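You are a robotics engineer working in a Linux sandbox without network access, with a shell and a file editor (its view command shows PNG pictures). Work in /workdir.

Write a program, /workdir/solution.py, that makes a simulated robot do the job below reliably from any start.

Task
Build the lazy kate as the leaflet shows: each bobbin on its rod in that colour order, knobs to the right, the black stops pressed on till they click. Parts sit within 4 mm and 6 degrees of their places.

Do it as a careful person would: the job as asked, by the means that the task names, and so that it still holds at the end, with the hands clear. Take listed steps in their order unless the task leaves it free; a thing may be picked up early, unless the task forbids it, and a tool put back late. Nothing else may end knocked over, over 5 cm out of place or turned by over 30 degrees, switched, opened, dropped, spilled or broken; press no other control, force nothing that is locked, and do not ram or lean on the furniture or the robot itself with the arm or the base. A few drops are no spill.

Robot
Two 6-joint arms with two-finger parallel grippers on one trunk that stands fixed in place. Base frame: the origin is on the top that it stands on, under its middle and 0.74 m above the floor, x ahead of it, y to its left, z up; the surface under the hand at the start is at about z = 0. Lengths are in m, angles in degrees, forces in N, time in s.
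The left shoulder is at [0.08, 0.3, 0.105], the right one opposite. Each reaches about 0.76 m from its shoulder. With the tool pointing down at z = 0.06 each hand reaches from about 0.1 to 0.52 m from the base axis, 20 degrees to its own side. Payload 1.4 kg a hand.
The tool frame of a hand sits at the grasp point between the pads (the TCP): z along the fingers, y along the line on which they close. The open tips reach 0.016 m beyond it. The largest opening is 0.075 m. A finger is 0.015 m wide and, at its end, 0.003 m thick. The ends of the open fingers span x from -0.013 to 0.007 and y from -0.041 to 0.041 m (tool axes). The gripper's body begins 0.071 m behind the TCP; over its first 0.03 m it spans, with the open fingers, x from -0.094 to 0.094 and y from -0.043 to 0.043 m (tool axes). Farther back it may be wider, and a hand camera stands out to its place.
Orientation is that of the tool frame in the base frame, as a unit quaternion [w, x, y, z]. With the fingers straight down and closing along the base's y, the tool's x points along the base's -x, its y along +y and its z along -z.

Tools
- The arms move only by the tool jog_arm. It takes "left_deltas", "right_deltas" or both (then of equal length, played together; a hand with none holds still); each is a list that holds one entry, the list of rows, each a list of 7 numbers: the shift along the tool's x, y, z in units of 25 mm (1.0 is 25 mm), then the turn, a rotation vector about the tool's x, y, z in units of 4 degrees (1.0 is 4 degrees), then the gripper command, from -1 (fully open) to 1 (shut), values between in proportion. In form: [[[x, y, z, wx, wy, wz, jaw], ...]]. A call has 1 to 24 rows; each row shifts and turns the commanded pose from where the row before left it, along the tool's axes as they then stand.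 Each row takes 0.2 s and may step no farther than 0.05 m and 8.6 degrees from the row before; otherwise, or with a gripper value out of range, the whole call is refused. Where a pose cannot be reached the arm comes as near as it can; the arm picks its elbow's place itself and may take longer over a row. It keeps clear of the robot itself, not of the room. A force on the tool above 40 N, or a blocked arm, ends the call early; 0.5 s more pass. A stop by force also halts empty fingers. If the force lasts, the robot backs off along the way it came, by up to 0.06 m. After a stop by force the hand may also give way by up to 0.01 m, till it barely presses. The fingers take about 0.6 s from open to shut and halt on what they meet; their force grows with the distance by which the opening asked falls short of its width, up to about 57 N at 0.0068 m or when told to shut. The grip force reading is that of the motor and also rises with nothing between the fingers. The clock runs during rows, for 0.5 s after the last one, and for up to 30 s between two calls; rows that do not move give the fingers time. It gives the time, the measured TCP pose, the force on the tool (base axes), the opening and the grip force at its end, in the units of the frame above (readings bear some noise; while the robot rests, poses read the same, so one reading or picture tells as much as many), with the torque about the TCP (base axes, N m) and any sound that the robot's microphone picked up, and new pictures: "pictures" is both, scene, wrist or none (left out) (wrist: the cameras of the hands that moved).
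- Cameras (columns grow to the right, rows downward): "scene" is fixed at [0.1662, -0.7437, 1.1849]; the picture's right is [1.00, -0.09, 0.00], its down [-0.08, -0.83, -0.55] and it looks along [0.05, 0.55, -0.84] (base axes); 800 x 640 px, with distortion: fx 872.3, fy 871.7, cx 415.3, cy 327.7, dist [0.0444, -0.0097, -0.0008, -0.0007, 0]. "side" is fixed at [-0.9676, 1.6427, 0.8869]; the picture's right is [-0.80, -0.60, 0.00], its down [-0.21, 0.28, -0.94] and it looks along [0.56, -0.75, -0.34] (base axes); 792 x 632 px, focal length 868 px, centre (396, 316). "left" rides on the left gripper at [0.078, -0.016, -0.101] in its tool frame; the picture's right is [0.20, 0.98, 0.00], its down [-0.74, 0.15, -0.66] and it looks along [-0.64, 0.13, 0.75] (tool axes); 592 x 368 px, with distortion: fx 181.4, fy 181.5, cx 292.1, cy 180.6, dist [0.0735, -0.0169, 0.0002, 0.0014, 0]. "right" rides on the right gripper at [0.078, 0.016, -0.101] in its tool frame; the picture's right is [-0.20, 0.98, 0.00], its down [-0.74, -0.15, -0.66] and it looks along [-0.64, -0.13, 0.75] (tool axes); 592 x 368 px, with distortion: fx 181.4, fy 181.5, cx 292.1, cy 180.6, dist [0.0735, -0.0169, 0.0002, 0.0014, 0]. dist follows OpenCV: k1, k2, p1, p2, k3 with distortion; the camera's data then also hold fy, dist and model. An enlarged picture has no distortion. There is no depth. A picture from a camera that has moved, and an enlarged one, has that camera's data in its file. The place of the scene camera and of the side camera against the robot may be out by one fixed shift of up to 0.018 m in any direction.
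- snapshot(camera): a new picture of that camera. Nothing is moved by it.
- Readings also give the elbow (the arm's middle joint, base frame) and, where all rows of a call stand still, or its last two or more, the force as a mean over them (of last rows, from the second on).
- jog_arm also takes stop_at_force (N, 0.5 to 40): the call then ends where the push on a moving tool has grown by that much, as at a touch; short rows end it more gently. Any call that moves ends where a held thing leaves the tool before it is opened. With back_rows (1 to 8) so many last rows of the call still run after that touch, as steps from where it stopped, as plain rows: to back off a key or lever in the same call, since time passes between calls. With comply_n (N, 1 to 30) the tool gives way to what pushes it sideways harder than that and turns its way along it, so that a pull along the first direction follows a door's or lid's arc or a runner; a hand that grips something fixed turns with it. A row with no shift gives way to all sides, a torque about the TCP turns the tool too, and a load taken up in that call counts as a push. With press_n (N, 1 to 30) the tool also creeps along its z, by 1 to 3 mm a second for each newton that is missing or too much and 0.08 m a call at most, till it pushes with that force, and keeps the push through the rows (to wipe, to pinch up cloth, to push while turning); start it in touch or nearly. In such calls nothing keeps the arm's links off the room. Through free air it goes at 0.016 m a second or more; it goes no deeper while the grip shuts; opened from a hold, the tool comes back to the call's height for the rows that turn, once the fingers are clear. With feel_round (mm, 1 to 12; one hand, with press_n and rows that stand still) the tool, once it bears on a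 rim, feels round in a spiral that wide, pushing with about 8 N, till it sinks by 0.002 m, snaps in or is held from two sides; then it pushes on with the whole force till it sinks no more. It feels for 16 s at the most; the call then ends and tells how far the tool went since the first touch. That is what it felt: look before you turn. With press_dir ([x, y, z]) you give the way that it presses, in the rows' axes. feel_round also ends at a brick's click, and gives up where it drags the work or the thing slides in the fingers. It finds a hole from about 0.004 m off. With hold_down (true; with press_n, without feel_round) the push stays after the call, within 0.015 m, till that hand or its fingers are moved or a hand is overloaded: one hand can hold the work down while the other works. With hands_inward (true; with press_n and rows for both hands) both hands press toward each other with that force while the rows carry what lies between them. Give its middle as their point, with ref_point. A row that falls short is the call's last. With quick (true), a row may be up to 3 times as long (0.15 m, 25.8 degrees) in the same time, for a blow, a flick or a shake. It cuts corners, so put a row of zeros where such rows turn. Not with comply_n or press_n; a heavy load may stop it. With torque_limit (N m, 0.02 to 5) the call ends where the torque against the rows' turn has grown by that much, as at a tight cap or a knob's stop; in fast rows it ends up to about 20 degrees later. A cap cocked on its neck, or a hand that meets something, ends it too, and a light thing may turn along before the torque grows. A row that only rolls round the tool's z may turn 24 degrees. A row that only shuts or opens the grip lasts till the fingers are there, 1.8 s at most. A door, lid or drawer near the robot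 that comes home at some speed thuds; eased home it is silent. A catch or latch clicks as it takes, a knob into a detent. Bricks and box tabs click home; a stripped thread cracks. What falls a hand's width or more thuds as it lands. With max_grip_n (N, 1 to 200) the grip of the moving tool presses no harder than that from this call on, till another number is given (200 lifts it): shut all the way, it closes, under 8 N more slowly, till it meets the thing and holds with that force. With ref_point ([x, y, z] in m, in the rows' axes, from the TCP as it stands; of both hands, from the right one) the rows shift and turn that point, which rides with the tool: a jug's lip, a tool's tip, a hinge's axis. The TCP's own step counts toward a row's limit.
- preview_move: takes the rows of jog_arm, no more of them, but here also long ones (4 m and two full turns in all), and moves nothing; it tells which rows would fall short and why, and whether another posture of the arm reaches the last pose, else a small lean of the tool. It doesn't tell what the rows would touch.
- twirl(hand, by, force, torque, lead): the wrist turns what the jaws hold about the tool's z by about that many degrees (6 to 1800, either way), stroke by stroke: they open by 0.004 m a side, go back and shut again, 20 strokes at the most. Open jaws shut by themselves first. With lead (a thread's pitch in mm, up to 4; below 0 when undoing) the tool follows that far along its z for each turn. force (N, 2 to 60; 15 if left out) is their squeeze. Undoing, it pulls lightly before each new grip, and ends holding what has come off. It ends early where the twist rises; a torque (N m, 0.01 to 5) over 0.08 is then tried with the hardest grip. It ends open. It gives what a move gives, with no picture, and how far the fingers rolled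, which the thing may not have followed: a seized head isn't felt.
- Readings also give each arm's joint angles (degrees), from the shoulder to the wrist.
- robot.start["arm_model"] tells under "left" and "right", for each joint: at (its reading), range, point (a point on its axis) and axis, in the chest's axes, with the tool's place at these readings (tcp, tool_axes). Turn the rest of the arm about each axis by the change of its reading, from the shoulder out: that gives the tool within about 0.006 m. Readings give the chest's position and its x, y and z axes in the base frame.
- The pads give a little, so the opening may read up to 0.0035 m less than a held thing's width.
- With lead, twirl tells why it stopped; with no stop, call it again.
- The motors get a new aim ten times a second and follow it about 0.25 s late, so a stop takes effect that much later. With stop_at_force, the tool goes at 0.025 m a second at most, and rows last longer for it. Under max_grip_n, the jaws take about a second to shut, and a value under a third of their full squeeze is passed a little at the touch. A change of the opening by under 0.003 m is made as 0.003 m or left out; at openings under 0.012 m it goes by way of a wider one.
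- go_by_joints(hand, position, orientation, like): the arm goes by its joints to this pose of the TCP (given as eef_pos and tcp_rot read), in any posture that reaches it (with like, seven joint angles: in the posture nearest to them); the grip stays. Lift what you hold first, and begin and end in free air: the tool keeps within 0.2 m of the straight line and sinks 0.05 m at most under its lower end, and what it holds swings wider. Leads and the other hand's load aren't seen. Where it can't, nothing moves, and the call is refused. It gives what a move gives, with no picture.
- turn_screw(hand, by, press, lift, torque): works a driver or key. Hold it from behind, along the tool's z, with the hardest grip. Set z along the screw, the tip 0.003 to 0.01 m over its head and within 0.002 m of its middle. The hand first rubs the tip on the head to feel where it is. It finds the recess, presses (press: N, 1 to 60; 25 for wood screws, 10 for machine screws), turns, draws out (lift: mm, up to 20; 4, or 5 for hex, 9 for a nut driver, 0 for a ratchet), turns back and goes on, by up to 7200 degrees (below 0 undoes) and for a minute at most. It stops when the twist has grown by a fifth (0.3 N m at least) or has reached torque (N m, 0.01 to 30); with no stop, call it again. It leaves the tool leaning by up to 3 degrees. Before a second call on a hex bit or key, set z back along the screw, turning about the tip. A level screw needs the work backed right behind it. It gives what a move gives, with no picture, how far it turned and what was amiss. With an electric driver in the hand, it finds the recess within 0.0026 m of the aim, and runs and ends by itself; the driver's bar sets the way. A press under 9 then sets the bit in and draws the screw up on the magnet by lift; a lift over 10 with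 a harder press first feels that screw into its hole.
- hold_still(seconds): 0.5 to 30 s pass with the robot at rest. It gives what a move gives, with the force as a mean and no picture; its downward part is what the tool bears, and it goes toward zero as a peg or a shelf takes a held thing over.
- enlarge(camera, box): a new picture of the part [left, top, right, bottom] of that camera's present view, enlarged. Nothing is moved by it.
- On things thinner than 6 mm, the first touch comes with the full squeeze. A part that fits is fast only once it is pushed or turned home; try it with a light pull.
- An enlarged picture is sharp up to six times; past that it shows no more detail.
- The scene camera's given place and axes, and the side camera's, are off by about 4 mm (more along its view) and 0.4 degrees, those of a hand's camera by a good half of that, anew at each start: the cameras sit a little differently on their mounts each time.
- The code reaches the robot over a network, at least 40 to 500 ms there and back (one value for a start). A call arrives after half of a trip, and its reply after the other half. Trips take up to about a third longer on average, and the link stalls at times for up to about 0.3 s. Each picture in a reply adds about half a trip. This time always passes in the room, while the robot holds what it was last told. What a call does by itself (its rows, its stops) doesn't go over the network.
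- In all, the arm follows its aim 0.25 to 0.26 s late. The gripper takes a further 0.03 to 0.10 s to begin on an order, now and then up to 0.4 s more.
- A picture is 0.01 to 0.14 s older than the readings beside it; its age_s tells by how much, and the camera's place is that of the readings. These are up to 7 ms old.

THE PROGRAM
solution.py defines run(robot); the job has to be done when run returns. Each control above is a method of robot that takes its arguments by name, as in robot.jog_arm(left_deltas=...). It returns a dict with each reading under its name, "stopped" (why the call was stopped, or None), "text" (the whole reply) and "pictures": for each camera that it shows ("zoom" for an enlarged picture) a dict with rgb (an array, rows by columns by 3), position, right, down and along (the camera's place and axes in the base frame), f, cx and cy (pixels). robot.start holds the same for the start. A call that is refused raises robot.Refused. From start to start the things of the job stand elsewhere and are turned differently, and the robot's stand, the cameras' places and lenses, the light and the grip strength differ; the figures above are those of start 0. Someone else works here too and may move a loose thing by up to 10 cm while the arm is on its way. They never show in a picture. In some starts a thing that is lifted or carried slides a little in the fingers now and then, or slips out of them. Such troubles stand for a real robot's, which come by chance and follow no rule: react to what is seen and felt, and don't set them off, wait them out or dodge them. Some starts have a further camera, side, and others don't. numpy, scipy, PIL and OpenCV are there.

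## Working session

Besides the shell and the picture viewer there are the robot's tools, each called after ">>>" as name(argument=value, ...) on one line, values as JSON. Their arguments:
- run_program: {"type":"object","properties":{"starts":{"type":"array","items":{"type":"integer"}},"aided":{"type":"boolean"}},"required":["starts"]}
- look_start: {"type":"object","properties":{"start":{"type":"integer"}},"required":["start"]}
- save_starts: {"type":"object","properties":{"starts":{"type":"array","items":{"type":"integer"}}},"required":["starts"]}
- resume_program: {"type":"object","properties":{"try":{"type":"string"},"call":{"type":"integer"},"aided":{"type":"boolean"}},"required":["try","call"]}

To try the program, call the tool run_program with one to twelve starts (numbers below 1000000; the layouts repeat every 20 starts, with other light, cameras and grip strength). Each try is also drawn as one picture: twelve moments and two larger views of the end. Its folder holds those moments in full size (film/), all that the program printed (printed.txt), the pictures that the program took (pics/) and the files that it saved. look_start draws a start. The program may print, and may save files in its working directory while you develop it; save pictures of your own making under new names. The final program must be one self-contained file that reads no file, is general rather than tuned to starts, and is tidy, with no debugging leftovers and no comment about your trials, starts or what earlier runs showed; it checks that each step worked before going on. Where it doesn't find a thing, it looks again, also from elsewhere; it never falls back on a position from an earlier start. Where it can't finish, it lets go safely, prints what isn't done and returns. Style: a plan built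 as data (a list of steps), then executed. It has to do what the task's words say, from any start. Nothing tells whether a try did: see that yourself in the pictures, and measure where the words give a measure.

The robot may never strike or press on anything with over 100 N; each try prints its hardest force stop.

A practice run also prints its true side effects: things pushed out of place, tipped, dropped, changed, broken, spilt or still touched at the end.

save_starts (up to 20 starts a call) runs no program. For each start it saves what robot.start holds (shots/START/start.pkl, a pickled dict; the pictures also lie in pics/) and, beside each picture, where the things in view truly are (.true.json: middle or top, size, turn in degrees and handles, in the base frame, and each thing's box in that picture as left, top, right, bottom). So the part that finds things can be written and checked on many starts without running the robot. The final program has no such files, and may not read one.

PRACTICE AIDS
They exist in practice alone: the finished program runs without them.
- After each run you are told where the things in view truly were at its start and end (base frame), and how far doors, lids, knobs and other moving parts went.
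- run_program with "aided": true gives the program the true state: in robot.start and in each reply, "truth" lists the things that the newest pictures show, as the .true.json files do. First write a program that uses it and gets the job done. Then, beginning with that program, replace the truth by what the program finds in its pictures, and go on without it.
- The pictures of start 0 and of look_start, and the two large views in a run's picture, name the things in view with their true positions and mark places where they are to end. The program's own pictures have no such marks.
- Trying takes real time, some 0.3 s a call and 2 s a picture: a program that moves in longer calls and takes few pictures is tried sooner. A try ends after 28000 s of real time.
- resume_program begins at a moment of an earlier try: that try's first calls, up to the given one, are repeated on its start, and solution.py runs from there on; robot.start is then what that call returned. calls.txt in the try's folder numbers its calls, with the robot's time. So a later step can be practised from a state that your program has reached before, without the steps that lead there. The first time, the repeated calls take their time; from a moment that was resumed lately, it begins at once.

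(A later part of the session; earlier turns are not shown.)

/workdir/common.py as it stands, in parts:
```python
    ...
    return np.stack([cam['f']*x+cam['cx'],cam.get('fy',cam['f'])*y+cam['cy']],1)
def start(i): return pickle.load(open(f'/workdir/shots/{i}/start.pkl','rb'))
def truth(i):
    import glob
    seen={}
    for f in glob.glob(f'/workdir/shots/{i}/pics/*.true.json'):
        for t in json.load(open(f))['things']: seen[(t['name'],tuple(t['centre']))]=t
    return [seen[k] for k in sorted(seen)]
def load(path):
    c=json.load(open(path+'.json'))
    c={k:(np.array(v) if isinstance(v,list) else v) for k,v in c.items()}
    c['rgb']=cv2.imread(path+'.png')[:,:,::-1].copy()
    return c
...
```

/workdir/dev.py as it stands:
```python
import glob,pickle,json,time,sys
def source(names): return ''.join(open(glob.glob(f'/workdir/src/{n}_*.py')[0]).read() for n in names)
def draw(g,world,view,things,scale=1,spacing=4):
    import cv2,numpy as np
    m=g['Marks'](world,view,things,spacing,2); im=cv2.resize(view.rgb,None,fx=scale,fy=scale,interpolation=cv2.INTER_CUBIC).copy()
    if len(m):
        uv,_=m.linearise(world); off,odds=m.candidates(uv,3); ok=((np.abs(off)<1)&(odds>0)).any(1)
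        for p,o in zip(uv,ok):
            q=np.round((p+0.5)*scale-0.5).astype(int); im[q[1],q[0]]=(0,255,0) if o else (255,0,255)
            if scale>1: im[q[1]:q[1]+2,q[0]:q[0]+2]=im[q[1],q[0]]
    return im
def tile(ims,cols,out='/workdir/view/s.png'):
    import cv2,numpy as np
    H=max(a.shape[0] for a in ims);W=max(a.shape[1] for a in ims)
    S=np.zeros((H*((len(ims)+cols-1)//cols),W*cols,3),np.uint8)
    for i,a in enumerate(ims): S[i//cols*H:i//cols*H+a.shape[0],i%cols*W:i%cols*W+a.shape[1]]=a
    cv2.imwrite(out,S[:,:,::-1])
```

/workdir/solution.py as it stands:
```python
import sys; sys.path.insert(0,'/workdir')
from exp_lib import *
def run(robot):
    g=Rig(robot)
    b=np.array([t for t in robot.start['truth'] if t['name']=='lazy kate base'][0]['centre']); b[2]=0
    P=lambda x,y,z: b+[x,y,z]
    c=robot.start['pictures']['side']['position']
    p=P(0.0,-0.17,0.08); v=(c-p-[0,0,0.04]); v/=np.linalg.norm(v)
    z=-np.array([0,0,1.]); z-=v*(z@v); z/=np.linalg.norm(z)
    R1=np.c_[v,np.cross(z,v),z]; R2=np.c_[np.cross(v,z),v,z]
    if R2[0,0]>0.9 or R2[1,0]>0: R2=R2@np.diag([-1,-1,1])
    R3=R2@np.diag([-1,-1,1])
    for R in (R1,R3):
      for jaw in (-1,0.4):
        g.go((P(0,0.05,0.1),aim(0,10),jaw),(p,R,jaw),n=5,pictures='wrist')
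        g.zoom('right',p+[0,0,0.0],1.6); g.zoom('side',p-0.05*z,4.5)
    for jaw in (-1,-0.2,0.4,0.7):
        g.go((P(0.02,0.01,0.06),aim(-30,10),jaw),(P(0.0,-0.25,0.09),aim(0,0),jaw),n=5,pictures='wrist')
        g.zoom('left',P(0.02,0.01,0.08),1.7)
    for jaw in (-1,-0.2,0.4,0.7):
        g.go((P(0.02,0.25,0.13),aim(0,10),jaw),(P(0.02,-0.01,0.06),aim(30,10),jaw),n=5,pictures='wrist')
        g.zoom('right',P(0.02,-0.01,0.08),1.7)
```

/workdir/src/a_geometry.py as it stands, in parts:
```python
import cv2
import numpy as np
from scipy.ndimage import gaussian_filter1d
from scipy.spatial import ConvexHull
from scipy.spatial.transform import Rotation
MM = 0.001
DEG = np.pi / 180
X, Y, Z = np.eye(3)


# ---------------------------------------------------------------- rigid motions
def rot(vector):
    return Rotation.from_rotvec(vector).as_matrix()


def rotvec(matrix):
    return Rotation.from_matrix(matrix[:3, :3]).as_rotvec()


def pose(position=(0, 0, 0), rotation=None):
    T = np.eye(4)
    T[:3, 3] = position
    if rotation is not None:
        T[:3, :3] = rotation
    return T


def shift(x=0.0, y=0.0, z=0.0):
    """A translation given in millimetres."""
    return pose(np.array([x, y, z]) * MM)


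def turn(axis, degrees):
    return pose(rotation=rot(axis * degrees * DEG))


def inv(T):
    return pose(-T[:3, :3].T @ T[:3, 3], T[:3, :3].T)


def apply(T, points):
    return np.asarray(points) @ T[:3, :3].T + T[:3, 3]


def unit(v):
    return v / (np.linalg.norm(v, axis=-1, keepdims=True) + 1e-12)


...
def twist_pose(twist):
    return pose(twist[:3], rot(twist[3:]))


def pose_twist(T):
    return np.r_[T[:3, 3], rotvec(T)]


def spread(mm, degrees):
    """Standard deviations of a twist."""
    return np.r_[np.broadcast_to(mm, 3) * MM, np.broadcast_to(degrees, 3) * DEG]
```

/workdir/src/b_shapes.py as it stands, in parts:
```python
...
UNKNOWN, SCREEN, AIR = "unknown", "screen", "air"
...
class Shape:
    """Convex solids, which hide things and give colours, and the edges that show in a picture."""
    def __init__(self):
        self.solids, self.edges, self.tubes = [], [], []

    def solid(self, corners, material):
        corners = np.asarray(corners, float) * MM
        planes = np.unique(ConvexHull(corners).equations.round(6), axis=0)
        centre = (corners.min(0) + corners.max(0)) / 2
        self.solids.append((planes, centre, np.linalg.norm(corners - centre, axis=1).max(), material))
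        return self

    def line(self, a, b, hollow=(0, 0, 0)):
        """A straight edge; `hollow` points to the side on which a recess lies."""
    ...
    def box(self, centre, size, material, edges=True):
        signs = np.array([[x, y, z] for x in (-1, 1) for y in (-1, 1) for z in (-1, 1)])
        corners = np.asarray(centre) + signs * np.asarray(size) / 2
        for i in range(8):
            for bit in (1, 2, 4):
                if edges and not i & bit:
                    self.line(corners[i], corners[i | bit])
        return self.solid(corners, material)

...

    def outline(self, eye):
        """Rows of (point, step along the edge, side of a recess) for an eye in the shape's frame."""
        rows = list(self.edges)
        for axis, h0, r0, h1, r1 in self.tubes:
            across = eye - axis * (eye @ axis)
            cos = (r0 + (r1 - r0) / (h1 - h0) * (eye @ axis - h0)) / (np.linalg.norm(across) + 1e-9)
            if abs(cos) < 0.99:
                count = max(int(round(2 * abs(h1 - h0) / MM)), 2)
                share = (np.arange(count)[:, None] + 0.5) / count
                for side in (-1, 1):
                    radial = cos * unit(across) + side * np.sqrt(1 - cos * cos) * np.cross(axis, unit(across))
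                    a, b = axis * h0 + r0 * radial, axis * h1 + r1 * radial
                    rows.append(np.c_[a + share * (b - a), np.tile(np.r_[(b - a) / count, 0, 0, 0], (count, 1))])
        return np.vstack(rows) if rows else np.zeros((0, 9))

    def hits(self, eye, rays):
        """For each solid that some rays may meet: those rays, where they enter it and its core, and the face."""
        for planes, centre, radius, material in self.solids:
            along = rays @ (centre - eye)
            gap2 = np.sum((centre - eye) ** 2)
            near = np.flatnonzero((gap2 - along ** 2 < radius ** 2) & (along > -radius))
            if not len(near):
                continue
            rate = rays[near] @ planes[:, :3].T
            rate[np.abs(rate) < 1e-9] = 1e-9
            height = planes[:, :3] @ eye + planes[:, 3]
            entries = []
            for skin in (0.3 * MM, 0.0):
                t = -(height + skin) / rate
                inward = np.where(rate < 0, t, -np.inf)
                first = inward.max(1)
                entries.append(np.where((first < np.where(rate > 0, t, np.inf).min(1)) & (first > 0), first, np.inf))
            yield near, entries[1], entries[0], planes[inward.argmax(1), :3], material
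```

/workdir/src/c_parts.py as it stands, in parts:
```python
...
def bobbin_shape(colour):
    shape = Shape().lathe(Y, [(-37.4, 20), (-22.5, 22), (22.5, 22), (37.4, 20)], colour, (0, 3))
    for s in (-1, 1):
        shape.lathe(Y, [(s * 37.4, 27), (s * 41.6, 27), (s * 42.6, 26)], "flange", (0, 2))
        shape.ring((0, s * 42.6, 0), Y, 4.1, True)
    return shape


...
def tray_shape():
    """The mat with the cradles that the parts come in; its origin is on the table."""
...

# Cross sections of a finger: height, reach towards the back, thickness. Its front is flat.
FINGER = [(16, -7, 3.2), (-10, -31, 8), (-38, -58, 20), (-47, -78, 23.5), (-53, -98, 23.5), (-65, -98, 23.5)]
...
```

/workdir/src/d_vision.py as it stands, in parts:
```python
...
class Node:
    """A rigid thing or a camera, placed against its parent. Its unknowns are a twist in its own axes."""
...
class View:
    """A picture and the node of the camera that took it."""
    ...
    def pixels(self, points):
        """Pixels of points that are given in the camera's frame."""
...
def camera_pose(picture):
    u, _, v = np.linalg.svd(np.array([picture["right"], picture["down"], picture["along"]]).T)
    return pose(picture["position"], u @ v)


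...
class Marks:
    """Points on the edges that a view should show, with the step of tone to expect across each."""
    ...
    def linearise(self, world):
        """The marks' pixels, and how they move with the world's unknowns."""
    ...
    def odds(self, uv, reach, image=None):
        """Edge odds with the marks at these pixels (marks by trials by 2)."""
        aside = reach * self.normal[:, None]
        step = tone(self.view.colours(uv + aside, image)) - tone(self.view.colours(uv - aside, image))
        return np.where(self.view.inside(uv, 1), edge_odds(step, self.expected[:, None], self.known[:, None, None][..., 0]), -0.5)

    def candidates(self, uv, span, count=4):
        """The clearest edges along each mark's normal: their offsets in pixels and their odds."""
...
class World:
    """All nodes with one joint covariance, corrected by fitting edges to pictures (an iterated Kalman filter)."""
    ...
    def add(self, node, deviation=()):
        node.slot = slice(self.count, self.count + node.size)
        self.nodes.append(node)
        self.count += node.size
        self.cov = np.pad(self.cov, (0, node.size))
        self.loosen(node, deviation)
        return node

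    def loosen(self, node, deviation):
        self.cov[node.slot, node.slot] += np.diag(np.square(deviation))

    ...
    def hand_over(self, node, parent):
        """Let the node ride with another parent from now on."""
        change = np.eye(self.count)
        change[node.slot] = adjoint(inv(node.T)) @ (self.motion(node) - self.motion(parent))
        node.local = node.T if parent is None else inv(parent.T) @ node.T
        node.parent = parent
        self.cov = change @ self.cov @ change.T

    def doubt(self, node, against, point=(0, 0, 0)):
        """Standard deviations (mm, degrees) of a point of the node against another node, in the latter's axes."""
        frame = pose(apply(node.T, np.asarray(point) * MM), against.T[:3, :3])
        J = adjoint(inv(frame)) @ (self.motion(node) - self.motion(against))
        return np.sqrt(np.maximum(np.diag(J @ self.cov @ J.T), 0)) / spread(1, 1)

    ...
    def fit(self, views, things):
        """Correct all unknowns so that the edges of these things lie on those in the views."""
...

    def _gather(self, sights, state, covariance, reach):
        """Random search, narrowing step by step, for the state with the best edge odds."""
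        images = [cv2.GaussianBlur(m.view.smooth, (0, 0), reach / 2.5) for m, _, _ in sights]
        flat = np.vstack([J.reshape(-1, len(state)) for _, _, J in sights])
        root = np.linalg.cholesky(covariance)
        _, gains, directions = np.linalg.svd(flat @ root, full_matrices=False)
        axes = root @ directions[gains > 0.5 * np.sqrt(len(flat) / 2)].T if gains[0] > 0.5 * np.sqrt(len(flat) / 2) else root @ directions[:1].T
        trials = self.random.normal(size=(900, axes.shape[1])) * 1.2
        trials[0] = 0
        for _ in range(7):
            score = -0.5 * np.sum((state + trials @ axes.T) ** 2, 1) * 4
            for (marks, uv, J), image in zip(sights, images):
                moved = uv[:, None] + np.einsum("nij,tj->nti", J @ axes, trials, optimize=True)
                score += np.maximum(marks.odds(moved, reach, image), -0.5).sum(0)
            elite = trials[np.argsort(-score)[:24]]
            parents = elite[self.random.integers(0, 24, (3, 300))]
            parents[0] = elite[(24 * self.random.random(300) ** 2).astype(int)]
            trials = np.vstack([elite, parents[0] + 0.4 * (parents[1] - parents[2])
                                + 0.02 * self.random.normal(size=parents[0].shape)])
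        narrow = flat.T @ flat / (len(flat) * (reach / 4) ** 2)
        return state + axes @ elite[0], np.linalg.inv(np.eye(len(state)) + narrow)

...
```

```bash
cd /workdir; python3 - <<'E'
s=open('src/c_parts.py').read()
a=s.index("# Cross sections of a finger")
s=s[:a]+'''# Cross sections of a finger: height, front, back, inner face, outer face.
FINGER = [(16, 7, -5.2, 0, 3), (-10.5, 7.35, -29, 1, 7.5), (-40, 7.75, -55, 2, 19.2),
          (-48, 8, -72, 2.3, 23), (-55, 8, -96, 2.5, 23), (-65, 8, -96, 3, 23)]


@lru_cache(maxsize=64)
def gripper_shape(opening):
    shape = Shape()
    for s in (-1, 1):
        sections = [[(x, s * (opening / 2 + y), z) for x in (front, back) for y in (inner, outer)]
                    for z, front, back, inner, outer in FINGER]
        for lower, upper in zip(sections, sections[1:]):
            shape.solid(lower + upper, "finger")
        tip, bend, root = sections[:3]
        for a, b in ((tip[1], bend[1]), (bend[1], root[1]), (tip[0], tip[1]), (tip[0], tip[2]), (tip[2], bend[2])):
            shape.line(a, b)
    shape.box((-43, 0, -72), (110, max(92, opening + 46), 28), SCREEN, False)
    shape.box((-44, 0, -140), (62, 62, 110), SCREEN, False)
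    return shape.box((45, 0, -122), (106, 56, 38), SCREEN, False)


def link_shape(joints, radius=45):
    """The upper arm, the forearm and the wrist, roughly."""
    shape, corners = Shape(), np.vstack([np.eye(3), -np.eye(3), SIGNS / np.sqrt(3)]) * radius
    for a, b in zip(joints[1:], joints[2:]):
        shape.solid(np.vstack([a / MM + corners, b / MM + corners]), SCREEN)
    return shape
'''
open('src/c_parts.py','w').write(s)

s=open('src/a_geometry.py').read()
s=s.replace("import cv2\nimport numpy as np\nfrom scipy.ndimage import gaussian_filter1d\n","from functools import cached_property, lru_cache\nfrom itertools import product\n\nimport cv2\nimport numpy as np\n")
s=s.replace("    return Rotation.from_rotvec(vector).as_matrix()","    return cv2.Rodrigues(np.asarray(vector, float))[0]")
s=s.replace("X, Y, Z = np.eye(3)\n","X, Y, Z = np.eye(3)\nSIGNS = np.array(list(product((-1, 1), repeat=3)))\n")
s+='''

def square(matrix):
    """The rotation that is nearest to a matrix of rounded numbers."""
    u, _, v = np.linalg.svd(matrix)
    return u @ v


def gap(A, B):
    """Millimetres and degrees between two poses."""
    return np.linalg.norm(A[:3, 3] - B[:3, 3]) / MM, np.linalg.norm(rotvec(A[:3, :3].T @ B[:3, :3])) / DEG


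def blend(A, B, share):
    return pose(A[:3, 3] + share * (B[:3, 3] - A[:3, 3]), A[:3, :3] @ rot(share * rotvec(A[:3, :3].T @ B[:3, :3])))


def glide(poses, mm, degrees):
    """The poses after the first, with others between them so that no step is longer than given."""
    steps = []
    for A, B in zip(poses, poses[1:]):
        count = max(int(np.ceil(max(np.divide(gap(A, B), (mm, degrees))) - 1e-6)), 1)
        steps += [blend(A, B, (k + 1) / count) for k in range(count)]
    return steps


def aim(yaw=0.0, lean_y=0.0, lean_x=0.0):
    """The tool pointing down, turned about the vertical, then with its fingers leaning towards +y and +x."""
    return turn(Y, -lean_x) @ turn(X, lean_y) @ turn(Z, yaw) @ turn(Y, 180)
'''
open('src/a_geometry.py','w').write(s)

s=open('src/b_shapes.py').read()
s=s.replace("        self.solids, self.edges, self.tubes = [], [], []","        self.solids, self.edges, self.tubes, self.triangles = [], [], [], []")
s=s.replace("        planes = np.unique(ConvexHull(corners).equations.round(6), axis=0)\n","        hull = ConvexHull(corners)\n        self.triangles += list(corners[hull.simplices])\n        planes = np.unique(hull.equations.round(6), axis=0)\n")
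s=s.replace("        signs = np.array([[x, y, z] for x in (-1, 1) for y in (-1, 1) for z in (-1, 1)])\n        corners = np.asarray(centre) + signs * np.asarray(size) / 2","        corners = np.asarray(centre) + SIGNS * np.asarray(size) / 2")
s=s.replace("            if not len(near):\n","            if material == AIR or not len(near):\n")
s=s.replace("    def outline(self, eye):",'''    @cached_property
    def skin(self):
        """Points all over the surface, a few millimetres apart."""
        points = []
        for a, b, c in self.triangles:
            count = int(max(np.linalg.norm([a - b, b - c, c - a], axis=1)) / (4 * MM)) + 1
            u, v = (w[..., None] / count for w in np.triu_indices(count + 1))
            points.append(a + u * (b - a) + (1 - v) * (c - a))
        points = np.vstack(points)
        return points[np.unique(np.round(points / (3 * MM)), axis=0, return_index=True)[1]]

    def distance(self, points, limit):
        """How near these points come to the solids, up to a limit; below zero inside them."""
        for planes, centre, radius, _ in self.solids:
            near = points[np.sum((points - centre) ** 2, 1) < (radius + max(limit, 0)) ** 2]
            if len(near):
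                limit = min(limit, (near @ planes[:, :3].T + planes[:, 3]).max(1).min())
        return limit

    def outline(self, eye):''')
open('src/b_shapes.py','w').write(s)

s=open('src/d_vision.py').read()
s=s.replace('''    u, _, v = np.linalg.svd(np.array([picture["right"], picture["down"], picture["along"]]).T)
    return pose(picture["position"], u @ v)''','''    return pose(picture["position"], square(np.array([picture["right"], picture["down"], picture["along"]]).T))''')
s=s.replace('''    def doubt(self,''','''    def put(self, node, parent, local, deviation):
        """Forget where the node was thought to be, and place it anew."""
        node.parent, node.local = parent, local
        self.cov[node.slot], self.cov[:, node.slot] = 0, 0
        self.loosen(node, deviation)

    def doubt(self,''')
s=s.replace('''    def _gather(self,''','''    def search(self, view, things, reach, step, yaws, count):
        """The likeliest places of things that moved together on the table, as poses of the first of them."""
        first, kept, found = things[0], things[0].local, []
        image = cv2.GaussianBlur(view.smooth, (0, 0), 1.2)
        ticks = np.arange(-reach, reach + 1, step) * MM
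        offsets = np.stack(np.meshgrid(ticks, ticks, [0]), -1).reshape(-1, 3)
        to_camera, start = inv(view.camera.T), first.T
        for yaw in yaws:
            turned = pose(start[:3, 3], turn(Z, yaw)[:3, :3] @ start[:3, :3])
            first.local = kept @ inv(start) @ turned
            marks = Marks(self, view, things, 9, 3)
            if len(marks):
                points = np.vstack([apply(things[i].T, p) for i, p in zip(marks.owner, marks.local)])
                score = np.concatenate([marks.odds(view.pixels(apply(to_camera, points[:, None] + part)), 3, image).sum(0)
                                        for part in np.array_split(offsets, len(offsets) // 1000 + 1)])
                grid = score.reshape(len(ticks), -1).astype(np.float32)
                peaks = np.flatnonzero(grid == cv2.dilate(grid, np.ones((5, 5))))
                found += [(score[i], pose(offsets[i]) @ turned) for i in peaks[np.argsort(-score[peaks])[:count]]]
        first.local = kept
        return sorted(found, key=lambda pair: -pair[0])[:count]

    def _gather(self,''')
open('src/d_vision.py','w').write(s)
E
cat > src/e_arms.py <<'E'


# ---------------------------------------------------------------- the arms

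JOINTS = [0, 1, 3, 4, 5, 6]
JOINT_DOUBT = np.array([1, 1, 1.2, 2.5, 2.2, 2.2]) * DEG
PLAY = spread(1.0, 0.35)
FULL_OPENING = 75


class Hand(Node):
    """A gripper. Its unknowns are the offsets of the six joint readings and a play that changes as it moves."""
    size = 12

    def __init__(self, side, start):
        super().__init__(side, np.eye(4))
        model, chest = start["arm_model"][side], pose(start["chest position"], np.transpose(start["chest axes"]))
        self.zero, self.limits = np.radians(model["at"])[JOINTS], np.radians(model["range"])[JOINTS]
        self.pivots = apply(chest, np.array(model["point"])[JOINTS])
        self.axes = unit(np.array(model["axis"])[JOINTS]) @ chest[:3, :3].T
        self.home = chest @ pose(model["tcp"], square(np.transpose(model["tool_axes"])))
        self.errors = np.zeros(12)
        self.read(start)
        self.command, self.asked_opening, self.held = self.reading, FULL_OPENING, None
        self.mount = inv(self.reading) @ camera_pose(start["pictures"][side])

    def chain(self, joints):
        """The tool's pose, its twist per joint and the joints' places."""
        R, t, axes, pivots = np.eye(3), np.zeros(3), [], []
        for axis, pivot, angle in zip(self.axes, self.pivots, joints - self.zero):
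            axes.append(R @ axis)
            pivots.append(R @ pivot + t)
            R = R @ rot(axis * angle)
            t = pivots[-1] - R @ pivot
        T = pose(t, R) @ self.home
        return T, np.c_[np.cross(axes, T[:3, 3] - pivots) @ T[:3, :3], axes @ T[:3, :3]].T, np.array(pivots)

    def solve(self, T):
        """The joint readings at which the tool truly has this pose, or None."""
        joints = self.zero.copy()
        joints[0] = np.arctan2(*(T[1::-1, 3] - self.pivots[0, 1::-1]))
        for _ in range(30):
            now, jacobian, _ = self.chain(joints)
            miss = pose_twist(inv(now) @ T)
            if np.abs(miss).max() < 1e-4:
                return joints - self.errors[:6]
            step = np.linalg.solve(jacobian.T @ jacobian + 1e-5 * np.eye(6), jacobian.T @ miss)
            joints += step * min(1, 0.5 / np.abs(step).max())
        return None

    def slack(self, T):
        """Degrees left to the nearest joint limit at this pose."""
        joints = self.solve(T)
        return -90 if joints is None else np.min([joints - self.limits[:, 0], self.limits[:, 1] - joints]) / DEG

    def error(self, joints):
        """The true pose of the tool as seen from the pose that is read."""
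        return inv(self.chain(joints)[0]) @ self.chain(joints + self.errors[:6])[0] @ twist_pose(self.errors[6:])

    def reading_at(self, T):
        joints = self.solve(T)
        return T @ inv(self.error(self.joints if joints is None else joints))

    def read(self, reply):
        w, *xyz = reply[self.name + "_tcp_rot"]
        self.reading = pose(reply[self.name + "_eef_pos"], Rotation.from_quat([*xyz, w]).as_matrix())
        self.joints = np.radians(reply[self.name + "_joint angles"])[JOINTS]
        self.force = np.array(reply[self.name + "_force"])
        self.opening = reply[self.name + "_grip_width"] / MM
        self.shape = gripper_shape(round(self.opening, 1))
        self.twists = np.c_[self.chain(self.joints + self.errors[:6])[1], np.eye(6)]
        self.restore(self.errors)

    def basis(self):
        return self.twists

    def nudge(self, step):
        self.restore(self.errors + step)

    def memento(self):
        return self.errors

    def restore(self, memento):
        self.errors = memento
        self.local = self.reading @ self.error(self.joints)


class Scenery(Node):
    """Something that is only in the way."""
    size = 0


class Rig:
    """The robot's motions and cameras, which keep the world model up to date."""

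    def __init__(self, robot):
        self.robot, self.world = robot, World()
        self.left, self.right = self.hands = [Hand(side, robot.start) for side in ("left", "right")]
        for hand in self.hands:
            self.world.add(hand, np.r_[JOINT_DOUBT, PLAY])
            hand.camera = self.world.add(Node(hand.name, hand.mount, parent=hand), spread(2, 0.25))
            hand.links = self.world.add(Scenery("links", np.eye(4), link_shape(hand.chain(hand.joints)[2])))
        self.scene = self.world.add(Node("scene", camera_pose(robot.start["pictures"]["scene"])), spread(7, 0.4))
        self.lenses = {camera: View(robot.start["pictures"][camera.name], camera)
                       for camera in (self.scene, self.left.camera, self.right.camera)}

    def call(self, tool, **arguments):
        reply = getattr(self.robot, tool)(**arguments)
        for hand in self.hands:
            joints = hand.joints
            hand.read(reply)
            keep = np.r_[np.ones(6), np.full(6, np.exp(-np.linalg.norm(hand.joints - joints) / (50 * DEG)))]
            hand.restore(hand.errors * keep)
            self.world.cov[hand.slot] *= keep[:, None]
            self.world.cov[:, hand.slot] *= keep
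            self.world.loosen(hand, np.r_[np.zeros(6), PLAY * np.sqrt(1.01 - keep[-1] ** 2)])
            hand.links.shape = link_shape(hand.chain(hand.joints)[2])
        return reply

    def play(self, tracks, **options):
        """Send each hand along its list of commanded poses; gives the last reply."""
        count = max(map(len, tracks.values()))
        for first in range(0, count, 24):
            rows = {}
            for hand, track in tracks.items():
                rows[hand.name + "_deltas"] = [[]]
                for k in range(first, min(first + 24, count)):
                    T = track[min(k, len(track) - 1)]
                    step = pose_twist(inv(hand.command) @ T) / spread(25, 4)
                    rows[hand.name + "_deltas"][0].append([*step.tolist(), 1 - 2 * hand.asked_opening / FULL_OPENING])
                    hand.command = T
            reply = self.call("jog_arm", **rows, **options)
            if reply["stopped"]:
                for hand in tracks:
                    hand.command = hand.reading
                break
        return reply

    def move(self, paths, speed=25, **options):
        """Move the hands through true poses, by at most `speed` millimetres a row."""
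        return self.play({hand: glide([hand.command] + [hand.reading_at(T) for T in path], speed, min(speed / 3, 8))
                          for hand, path in paths.items()}, **options)

    def grip(self, hand, opening, **options):
        hand.asked_opening = opening
        return self.play({hand: [hand.command] * 2}, **options)

    def picture(self, camera, points=None, zoom=1.0):
        """A view from a camera, enlarged round these points by `zoom` at the most."""
        lens = self.lenses[camera]
        if points is None:
            picture = self.robot.snapshot(camera=camera.name)["pictures"][camera.name]
        else:
            uv = np.clip(lens.pixels(apply(inv(camera.T), np.atleast_2d(points))), 0, lens.extent)
            half = lens.extent / 2 * np.clip(np.max(1.1 * np.ptp(uv, axis=0) / lens.extent), 1 / zoom, 1)
            middle = np.clip((uv.min(0) + uv.max(0)) / 2, half, lens.extent - half)
            box = np.r_[middle - half, middle + half].tolist()
            picture = self.robot.enlarge(camera=camera.name, box=box)["pictures"]["zoom"]
        if camera.parent is not None:
            hand = camera.parent
            hand.reading = camera_pose(picture) @ inv(hand.mount)
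            hand.restore(hand.errors)
        return View(picture, camera)
E
cat > src/f_job.py <<'E'


# ---------------------------------------------------------------- the job

# Where the parts lie in their cradles, against the tray.
PACKING = [
    ("base", base_shape, (0, 0, 18)),
    ("right board", board_shape, (2, 335, 39)), ("left board", board_shape, (2, 395, 39)),
    ("yellow bobbin", lambda: bobbin_shape("yellow"), (-83.4, 165, 34.4)),
    ("teal bobbin", lambda: bobbin_shape("teal"), (6.6, 165, 34.4)),
    ("red bobbin", lambda: bobbin_shape("red"), (96.6, 165, 34.4)),
    ("near rod", rod_shape, (-72.8, -376.8, 26.8)), ("middle rod", rod_shape, (2.2, -376.8, 26.8)),
    ("far rod", rod_shape, (77.2, -376.8, 26.8)),
    ("near stop", stop_shape, (-95.8, 265.5, 18.5)), ("middle stop", stop_shape, (-40.8, 265.5, 18.5)),
    ("far stop", stop_shape, (14.2, 265.5, 18.5)),
    ("post", post_shape, (92.2, 265.1, 10)),
]


class Job(Rig):
    def __init__(self, robot):
        super().__init__(robot)
        self.tray = self.world.add(Node("tray", shift(330, 0, 0), tray_shape()), spread(0, 0))
        self.parts = {name: self.world.add(Node(name, shift(*place), shape(), self.tray), spread(0, 0))
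                      for name, shape, place in PACKING}
        self.base = self.parts["base"]
        self.things = [self.tray, *self.parts.values()]

    def find_kit(self):
        view = self.lenses[self.scene]
        guides = [self.tray, self.base] + [part for name, part in self.parts.items() if "bobbin" in name]
        found = self.world.search(view, guides, 180, 5, (-8, -4, 0, 4, 8), 3)
        self.world.put(self.tray, None, found[0][1], spread((6, 6, 0.3), (0.05, 0.05, 2)))
        for part in self.parts.values():
            self.world.loosen(part, spread((0.7, 0.7, 0.2), 0.3))
        self.world.fit([view], self.things)
        return found, self.world.fit(list(self.lenses.values()), self.things)
E
cat > t4.py <<'E'
from dev import *; import common
exec(source('abcdef'))
np.set_printoptions(precision=1,suppress=True,linewidth=200)
class R: pass
for i in range(20):
    r=R(); r.start=common.start(i); t=time.time(); j=Job(r); found,sup=j.find_kit()
    b=[t for t in common.truth(i) if t['name']=='lazy kate base'][0]['centre']
    print(i,[int(s) for s,_ in found],(found[0][1][:3,3]-b)[:2]*1000,(j.base.T[:3,3]-b)*1000,rotvec(j.base.T)/DEG,np.sum(list(sup.values()),0),j.left.errors[:6]/DEG,'%.1f %.1fs'%(j.world.surprise,time.time()-t))
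E
export OMP_NUM_THREADS=1 OPENBLAS_NUM_THREADS=1; python3 t4.py
```

```text
0 [1071, 540, 474] [-5.  0.] [ 0.5 -1.7  0.1] [ 0.2 -0.2 -0.6] [1932. 2187.] [-0.2 -1.   0.8 -2.3 -1.5  1. ] 3.7 6.4s
1 [1368, 631, 521] [ 0. -5.] [ 2.4 -3.5  0.1] [-0.1 -0.1 -0.1] [1669. 1948.] [ 0.4  0.4 -0.5  0.5 -1.2 -0.8] 3.3 7.1s
2 [1177, 624, 517] [-5. -5.] [ 5.3 -4.5  0.1] [ 0.1 -0.2  0. ] [1877. 2121.] [ 0.3 -0.4  0.4 -2.  -0.1  1. ] 3.7 6.3s
3 [1093, 606, 555] [20. 15.] [ 6.8  4.2 -0. ] [ 0.1 -0.2  0.2] [1604. 1782.] [-0.3  0.2 -0.5 -0.6  0.2 -2.4] 4.1 5.7s
4 [1198, 679, 564] [10.  5.] [ 4.5  0.4 -0. ] [ 0.1 -0.2 -0.7] [1913. 2178.] [ 0.  -0.2  0.2 -2.7 -1.  -0.7] 3.6 6.4s
5 [1188, 617, 597] [5. 0.] [0.6 1.7 0.1] [-0.  -0.2  0.2] [1975. 2219.] [ 0.2  0.7 -0.3  0.3  0.5  2.4] 3.3 6.3s
6 [915, 448, 369] [ 5. 10.] [8.9 3.7 0. ] [ 0.1 -0.1 -0.1] [1525. 1698.] [ 0.3 -0.1  0.  -2.6 -0.3 -0.9] 2.6 5.2s
7 [1152, 694, 579] [ -5. -10.] [ 1.8 -3.   0.1] [ 0.  -0.2 -0.3] [1974. 2238.] [-0.2 -0.3 -0.4  0.5 -1.7  1.4] 2.3 6.0s
8 [1022, 516, 492] [-5. 15.] [0.3 5.2 0. ] [ 0.  -0.2 -0. ] [1883. 2132.] [-0.6 -0.2  0.6 -1.6 -1.4 -3.6] 3.5 6.1s
9 [1227, 525, 524] [  5. -10.] [-2.  -4.7  0.1] [-0.1 -0.2  0.4] [1737. 2013.] [ 0.9  0.4 -0.5  1.8  0.7 -0.2] 3.2 6.2s
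10 [1071, 577, 554] [ 5. -5.] [ 9.1 -3.1  0. ] [ 0.  -0.3 -0.1] [1948. 2202.] [-0.6  0.2 -0.3 -2.3 -2.3  0.7] 3.9 6.8s
11 [1227, 611, 587] [-10.   0.] [-1.1  1.   0. ] [ 0.1 -0.2  0.2] [1947. 2200.] [ 0.3  0.3  0.1  0.4  0.9 -0.4] 3.1 6.8s
12 [1165, 515, 511] [-5. -5.] [-2.9 -3.1  0.1] [ 0.1 -0.2  0. ] [1907. 2208.] [ 0.  -0.4  0.2  0.9 -0.4  2.6] 3.1 6.4s
13 [879, 493, 438] [10.  0.] [7.9 1.3 0.1] [ 0.  -0.2 -0.6] [1958. 2231.] [ 0.3 -0.7  0.4 -3.   0.1  0.7] 3.9 6.8s
14 [629, 263, 203] [  0. -10.] [ 3.2 -5.3  0.1] [-0.1 -0.3 -0.4] [1835. 2223.] [ 0.2 -0.2  0.1 -1.5 -2.1  1.7] 3.0 6.6s
15 [1238, 653, 617] [  5. -10.] [ 2.3 -5.9  0.1] [ 0.  -0.4 -0.3] [1787. 2038.] [ 1.3 -0.1 -0.3 -0.6  1.  -0.3] 3.5 6.2s
16 [1248, 670, 537] [-5. 20.] [4.  8.5 0.1] [ 0.1 -0.1 -0.7] [1849. 2082.] [ 0.2 -1.4  0.7 -2.5  1.9 -1.6] 5.5 6.4s
17 [1240, 496, 485] [5. 0.] [ 3.3 -0.8  0.1] [ 0.1 -0.2 -0.9] [1952. 2275.] [ 1.1 -1.   1.2 -3.5  0.8 -1.2] 5.2 6.4s
18 [894, 449, 426] [ 0. 10.] [4.6 5.8 0.1] [-0.   0.  -0.1] [1483. 1796.] [ 0.4 -0.3 -0.2 -1.1  1.2  0.3] 2.5 6.1s
19 [978, 460, 419] [  0. -10.] [-0.7 -4.7  0.1] [ 0.  -0.2  0.8] [1990. 2312.] [ 0.7  1.3 -1.   1.8  0.4  1.2] 4.9 6.9s
```

```bash
cd /workdir; cat >> src/f_job.py <<'E'

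    def look(self, *shots, fingers=False):
        views = [self.picture(*shot) for shot in shots]
        return self.world.fit(views, self.things + self.hands * fingers)
E
cat > hook.py <<'E'


# ================================================================ development only
import pickle as _pk, time as _time, os as _os, sys as _sys, types as _types, glob as _glob
np.set_printoptions(precision=1, suppress=True, linewidth=220)
_S = dict(n=0, t=0, t0=_time.time(), fit=0)
def log(*a): print(*a, file=open("log.txt", "a"))
def tw(T): return pose_twist(T) / spread(1, 1)
class _Proxy:
    def __init__(s, r): s._r = r; s.start = r.start; s.Refused = r.Refused
    def __getattr__(s, k):
        f = getattr(s._r, k)
        def g(**kw):
            _S["n"] += 1
            return f(**kw)
        return g
_call = Rig.call
def _logged(self, tool, **kw):
    r = _call(self, tool, **kw); _S["t"] = r["time"]
    o = f"#{_S['n']} t={r['time']} " + " ".join(f"{k}={v}" for k, v in kw.items() if "deltas" not in k) + (f" STOP[{r['stopped']}]" if r["stopped"] else "")
    for h in self.hands:
        if h.name + "_deltas" in kw:
            d = np.r_[(h.reading[:3, 3] - h.command[:3, 3]) / MM, rotvec(h.reading[:3, :3] @ h.command[:3, :3].T) / DEG]
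            o += f" | {h.name[0]}{len(kw[h.name + '_deltas'][0])} at {h.T[:3, 3] / MM} off {d} F {h.force} w {h.opening:.1f}"
    skip = ("time", "left_", "right_", "chest", "stopped")
    log(o, *["<" + l[:260] + ">" for l in r["text"].split("\n") if l and not l.startswith(skip)])
    return r
Rig.call = _logged
_fit = World.fit
def _drawn(self, views, things):
    t = _time.process_time(); sup = _fit(self, views, things); _S["fit"] += 1; t = _time.process_time() - t
    _os.makedirs("fit", exist_ok=True)
    for k, (m, _, _) in enumerate(self.sights if sup else []):
        im = m.view.rgb.copy(); uv, _ = m.linearise(self); off, odds = m.candidates(uv, 3); ok = ((np.abs(off) < 1) & (odds > 0)).any(1)
        for p, o in zip(np.round(uv).astype(int), ok):
            if 0 <= p[0] < im.shape[1] and 0 <= p[1] < im.shape[0]: im[p[1], p[0]] = (0, 255, 0) if o else (255, 0, 255)
        cv2.imwrite(f"fit/{_S['n']:03d}_{k}{m.view.camera.name}.png", im[:, :, ::-1])
    log(f"#{_S['n']} fit {t:.1f}s surprise {self.surprise:.1f} " + " ".join(f"{''.join(w[:3] for w in n.name.split())}:{a:.0f}/{b}" for n, (a, b) in sup.items() if b > 15 and (a < 0.7 * b or n.parent is not None and n.parent.name != 'tray' or n.name == 'base')))
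    return sup
World.fit = _drawn
def checkpoint(job, tag=""):
    state = dict(n=_S["n"], t=_S["t"], cov=job.world.cov, nodes=[(n.name, n.memento(), None if n.parent is None else job.world.nodes.index(n.parent)) for n in job.world.nodes],
                 hands=[(h.command, h.asked_opening, None if h.held is None else job.world.nodes.index(h.held), h.mount) for h in job.hands], tag=tag,
                 extra={k: v for k, v in vars(job).items() if k in ("clicked", "hands_ready")})
    _pk.dump(state, open(f"state_{_S['n']:03d}.pkl", "wb")); log(f"=== checkpoint {_S['n']} {tag} t={_S['t']} real={_time.time() - _S['t0']:.0f}")
def revive(robot):
    """A Job as it was at the call from which this try resumes."""
    run, n = open("/workdir/resume.txt").read().split()
    state = _pk.load(open(f"/workdir/runs/{run}/state_{int(n):03d}.pkl", "rb"))
    now = robot.start; robot.start = _pk.load(open(f"/workdir/runs/{run}/start.pkl", "rb")); _pk.dump(robot.start, open("start.pkl", "wb"))
    job = Job(robot); N = job.world.nodes
    for h in job.hands: h.read(now if "left_eef_pos" in now else robot.hold_still(seconds=0.5)); h.links.shape = link_shape(h.chain(h.joints)[2])
    for node, (name, m, p) in zip(N, state["nodes"]): node.parent = None if p is None else N[p]; node.restore(m)
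    for h, (c, o, held, mount) in zip(job.hands, state["hands"]): h.command, h.asked_opening, h.held, h.mount = c, o, None if held is None else N[held], mount
    job.world.cov = state["cov"]; vars(job).update(state["extra"]); _S["n"] = state["n"]
    return job, state["tag"]
def begin(robot):
    robot = _Proxy(robot)
    if robot.start.get("time", 1) > 0.5 or "arm_model" not in robot.start: return revive(robot)
    _pk.dump({k: v for k, v in robot.start.items()}, open("start.pkl", "wb"))
    return Job(robot), None
E
cat > build.py <<'E'
import sys,glob
src=''.join(open(f).read() for f in sorted(glob.glob('/workdir/src/*.py')))
if len(sys.argv)>1: src+=open('/workdir/hook.py').read()+open(sys.argv[1]).read()
open('/workdir/solution.py','w').write(src); compile(src,'solution.py','exec')
E
cat > x1.py <<'E'
def run(robot):
    j, tag = begin(robot); L, R, w = j.left, j.right, j.world
    j.find_kit(); B = j.base; K = j.tray.T
    L.asked_opening = R.asked_opening = 40
    j.move({L: [K @ shift(20, 60, 105) @ aim(0, 0, 10)], R: [K @ shift(0, -290, 110) @ aim(0, 0, 10)]})
    j.look((L.camera,), (L.camera, L.T[:3, 3], 1.7), (R.camera,), fingers=True)
    log("mount", tw(inv(L.mount) @ L.camera.local), tw(inv(R.mount) @ R.camera.local))
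    b = j.parts["right board"]; G = shift(0, 0, 17) @ aim(0, 0, 15)
    L.asked_opening = 30
    j.move({L: [shift(z=15) @ L.T, shift(z=70) @ b.T @ G, shift(z=42) @ b.T @ G]})
    w.loosen(b, spread((1, 0.5, 0.2), (1, 0.1, 0.3)))
    j.look((L.camera,), (L.camera, b.T[:3, 3], 1.6))
    j.move({L: [b.T @ G]}, 12)
    j.look((L.camera, b.T[:3, 3], 1.3))
    log("before", tw(inv(b.T @ G) @ L.T))
    j.grip(L, 0); w.hand_over(b, L); L.held = b
    w.loosen(b, spread((0.5, 1, 0.5), (1.5, 0.5, 0.8)))
    j.move({L: [shift(z=30) @ L.T]}, 10)
    j.look((L.camera,), (L.camera, b.T[:3, 3], 1.6))
    log("in hand", tw(G @ b.local), w.doubt(b, L))
    goal = shift(SLOT_X, -SLOT_Y, 29)
    j.move({L: [shift(x=-30, z=40) @ L.T, shift(x=-30, z=65) @ B.T @ goal @ inv(b.local), shift(z=20) @ B.T @ goal @ inv(b.local)]})
    checkpoint(j, "hover")
    for k in range(7):
        w.loosen(b, spread(0.1, 0.05))
        j.look((L.camera, apply(B.T, np.array([[-88, -51, 10], [112, -51, 10], [0, 0, 10]]) * MM), 2), *([(j.scene, apply(B.T, np.array([[-124, -72, 0], [124, 60, 90]]) * MM), 6)] if k % 3 == 0 else []))
        hover = shift(z=16) @ goal
        log("miss", tw(inv(B.T @ hover) @ b.T).round(2).tolist(), (w.doubt(b, B)).round(2).tolist())
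        want = B.T @ hover @ inv(b.local)
        j.play({L: [L.command @ inv(L.T) @ want]})
    checkpoint(j, "aligned")
    r = j.play({L: glide([L.command, shift(z=-18) @ L.command], 3, 3)}, stop_at_force=8, pictures="wrist")
    w.loosen(b, spread(0.5, 0.3)); w.loosen(B, spread((0.5, 0.5, 0), (0, 0, 0.3)))
    j.look((L.camera, apply(B.T, np.array([[-88, -51, 10], [112, -51, 10], [0, 0, 10]]) * MM), 2), (j.scene, apply(B.T, np.array([[-124, -72, 0], [124, 60, 90]]) * MM), 6))
    log("seat", tw(inv(B.T @ goal) @ b.T).round(2).tolist())
    checkpoint(j, "down")
E
python3 build.py x1.py
```

```text
(no output)
```

>>> run_program(starts=[4,13], aided=true)

```text
start 4: the program ran to its end; ended at 36 s after 34 calls; force stops 0; side effects: kate side is still touched; picture: runs/006_start4/film.png
truly, at the start (base frame, m): kate side board middle [0.317, 0.34, 0.039], turned -90.0 degrees; kate side board middle [0.317, 0.4, 0.039], turned -90.0 degrees; red plying bobbin middle [0.411, 0.17, 0.035], turned 0.0 degrees; bobbin rod middle [0.242, -0.308, 0.027], turned -178.0 degrees; yellow plying bobbin middle [0.231, 0.17, 0.035], turned 0.0 degrees; bobbin rod middle [0.317, -0.308, 0.027], turned -178.0 degrees; teal plying bobbin middle [0.321, 0.17, 0.035], turned 0.0 degrees; bobbin rod middle [0.392, -0.308, 0.027], turned -178.0 degrees; yarn guide post middle [0.407, 0.27, 0.054], turned -90.0 degrees; rod stop middle [0.219, 0.27, 0.019], turned 0.0 degrees; rod stop middle [0.274, 0.27, 0.019], turned 0.0 degrees; rod stop middle [0.329, 0.27, 0.019], turned 0.0 degrees; cream napkin middle [0.327, -0.542, 0.022], its own corners [[0.408, -0.472, 0.001], [0.369, -0.593, 0.001], [0.342, -0.657, 0.001], [0.297, -0.487, 0.045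]], 24% lying open; yellow t-shirt middle [0.286, 0.58, 0.032], its own corners (two of the hem, then the upper outer ends) [[0.29, 0.501, 0.001], [0.282, 0.573, 0.001], [0.384, 0.629, 0.001], [0.209, 0.525, 0.001]], the middle of its top edge [0.308, 0.664, 0.005], 20% lying open; lazy kate base middle [0.315, 0.005, 0.018], turned -90.0 degrees; lazy kate kit board middle [0.317, 0.005, 0.014], turned -90.0 degrees
truly, at the end (base frame, m): kate side board middle [0.328, -0.044, 0.059], turned -90.0 degrees; kate side board middle [0.317, 0.4, 0.039], turned -90.0 degrees; red plying bobbin middle [0.411, 0.17, 0.035], turned 0.0 degrees; bobbin rod middle [0.24, -0.307, 0.027], turned 179.0 degrees; yellow plying bobbin middle [0.231, 0.17, 0.035], turned 0.0 degrees; bobbin rod middle [0.315, -0.307, 0.027], turned 179.0 degrees; teal plying bobbin middle [0.321, 0.17, 0.035], turned 0.0 degrees; bobbin rod middle [0.39, -0.307, 0.027], turned 179.0 degrees; yarn guide post middle [0.407, 0.27, 0.054], turned -90.0 degrees; rod stop middle [0.219, 0.27, 0.019], turned 0.0 degrees; rod stop middle [0.274, 0.27, 0.019], turned 0.0 degrees; rod stop middle [0.329, 0.27, 0.019], turned 0.0 degrees; lazy kate base middle [0.315, 0.005, 0.018], turned -90.0 degrees; lazy kate kit board middle [0.317, 0.005, 0.014], turned -90.0 degrees; lazy kate leaflet middle [0.596, 0.006, 0.133], turned -87.0 degrees; cream napkin middle [0.327, -0.542, 0.022], its own corners [[0.408, -0.472, 0.001], [0.369, -0.593, 0.001], [0.342, -0.657, 0.001], [0.297, -0.487, 0.045]], 24% lying open

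start 13: the program ran to its end; ended at 43 s after 34 calls; force stops 0; side effects: kate side is still touched; picture: runs/006_start13/film.png
truly, at the start (base frame, m): kate side board middle [0.317, 0.39, 0.039], turned -90.0 degrees; kate side board middle [0.317, 0.45, 0.039], turned -90.0 degrees; red plying bobbin middle [0.411, 0.22, 0.035], turned 0.0 degrees; bobbin rod middle [0.242, -0.258, 0.027], turned -178.0 degrees; yellow plying bobbin middle [0.231, 0.22, 0.035], turned 0.0 degrees; bobbin rod middle [0.317, -0.258, 0.027], turned -178.0 degrees; teal plying bobbin middle [0.321, 0.22, 0.035], turned 0.0 degrees; bobbin rod middle [0.392, -0.258, 0.027], turned -178.0 degrees; yarn guide post middle [0.407, 0.32, 0.054], turned -90.0 degrees; rod stop middle [0.219, 0.32, 0.019], turned 0.0 degrees; rod stop middle [0.274, 0.32, 0.019], turned 0.0 degrees; rod stop middle [0.329, 0.32, 0.019], turned 0.0 degrees; cream napkin middle [0.327, -0.492, 0.022], its own corners [[0.408, -0.422, 0.001], [0.369, -0.543, 0.001], [0.342, -0.607, 0.001], [0.297, -0.437, 0.045]], 24% lying open; lazy kate base middle [0.315, 0.055, 0.018], turned -90.0 degrees; lazy kate kit board middle [0.317, 0.055, 0.014], turned -90.0 degrees; lazy kate leaflet middle [0.587, 0.052, 0.133], turned -93.0 degrees
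truly, at the end (base frame, m): kate side board middle [0.327, 0.006, 0.059], turned -90.0 degrees; kate side board middle [0.317, 0.45, 0.039], turned -90.0 degrees; red plying bobbin middle [0.411, 0.22, 0.035], turned 0.0 degrees; bobbin rod middle [0.24, -0.257, 0.027], turned 179.0 degrees; yellow plying bobbin middle [0.231, 0.22, 0.035], turned 0.0 degrees; bobbin rod middle [0.315, -0.257, 0.027], turned 179.0 degrees; teal plying bobbin middle [0.321, 0.22, 0.035], turned 0.0 degrees; bobbin rod middle [0.39, -0.257, 0.027], turned 179.0 degrees; yarn guide post middle [0.407, 0.32, 0.054], turned -90.0 degrees; rod stop middle [0.219, 0.32, 0.019], turned 0.0 degrees; rod stop middle [0.274, 0.32, 0.019], turned 0.0 degrees; rod stop middle [0.329, 0.32, 0.019], turned 0.0 degrees; lazy kate base middle [0.315, 0.055, 0.018], turned -90.0 degrees; lazy kate kit board middle [0.317, 0.055, 0.014], turned -90.0 degrees; lazy kate leaflet middle [0.587, 0.052, 0.133], turned -93.0 degrees; cream napkin middle [0.327, -0.492, 0.022], its own corners [[0.408, -0.422, 0.001], [0.369, -0.543, 0.001], [0.342, -0.607, 0.001], [0.297, -0.437, 0.045]], 24% lying open
```

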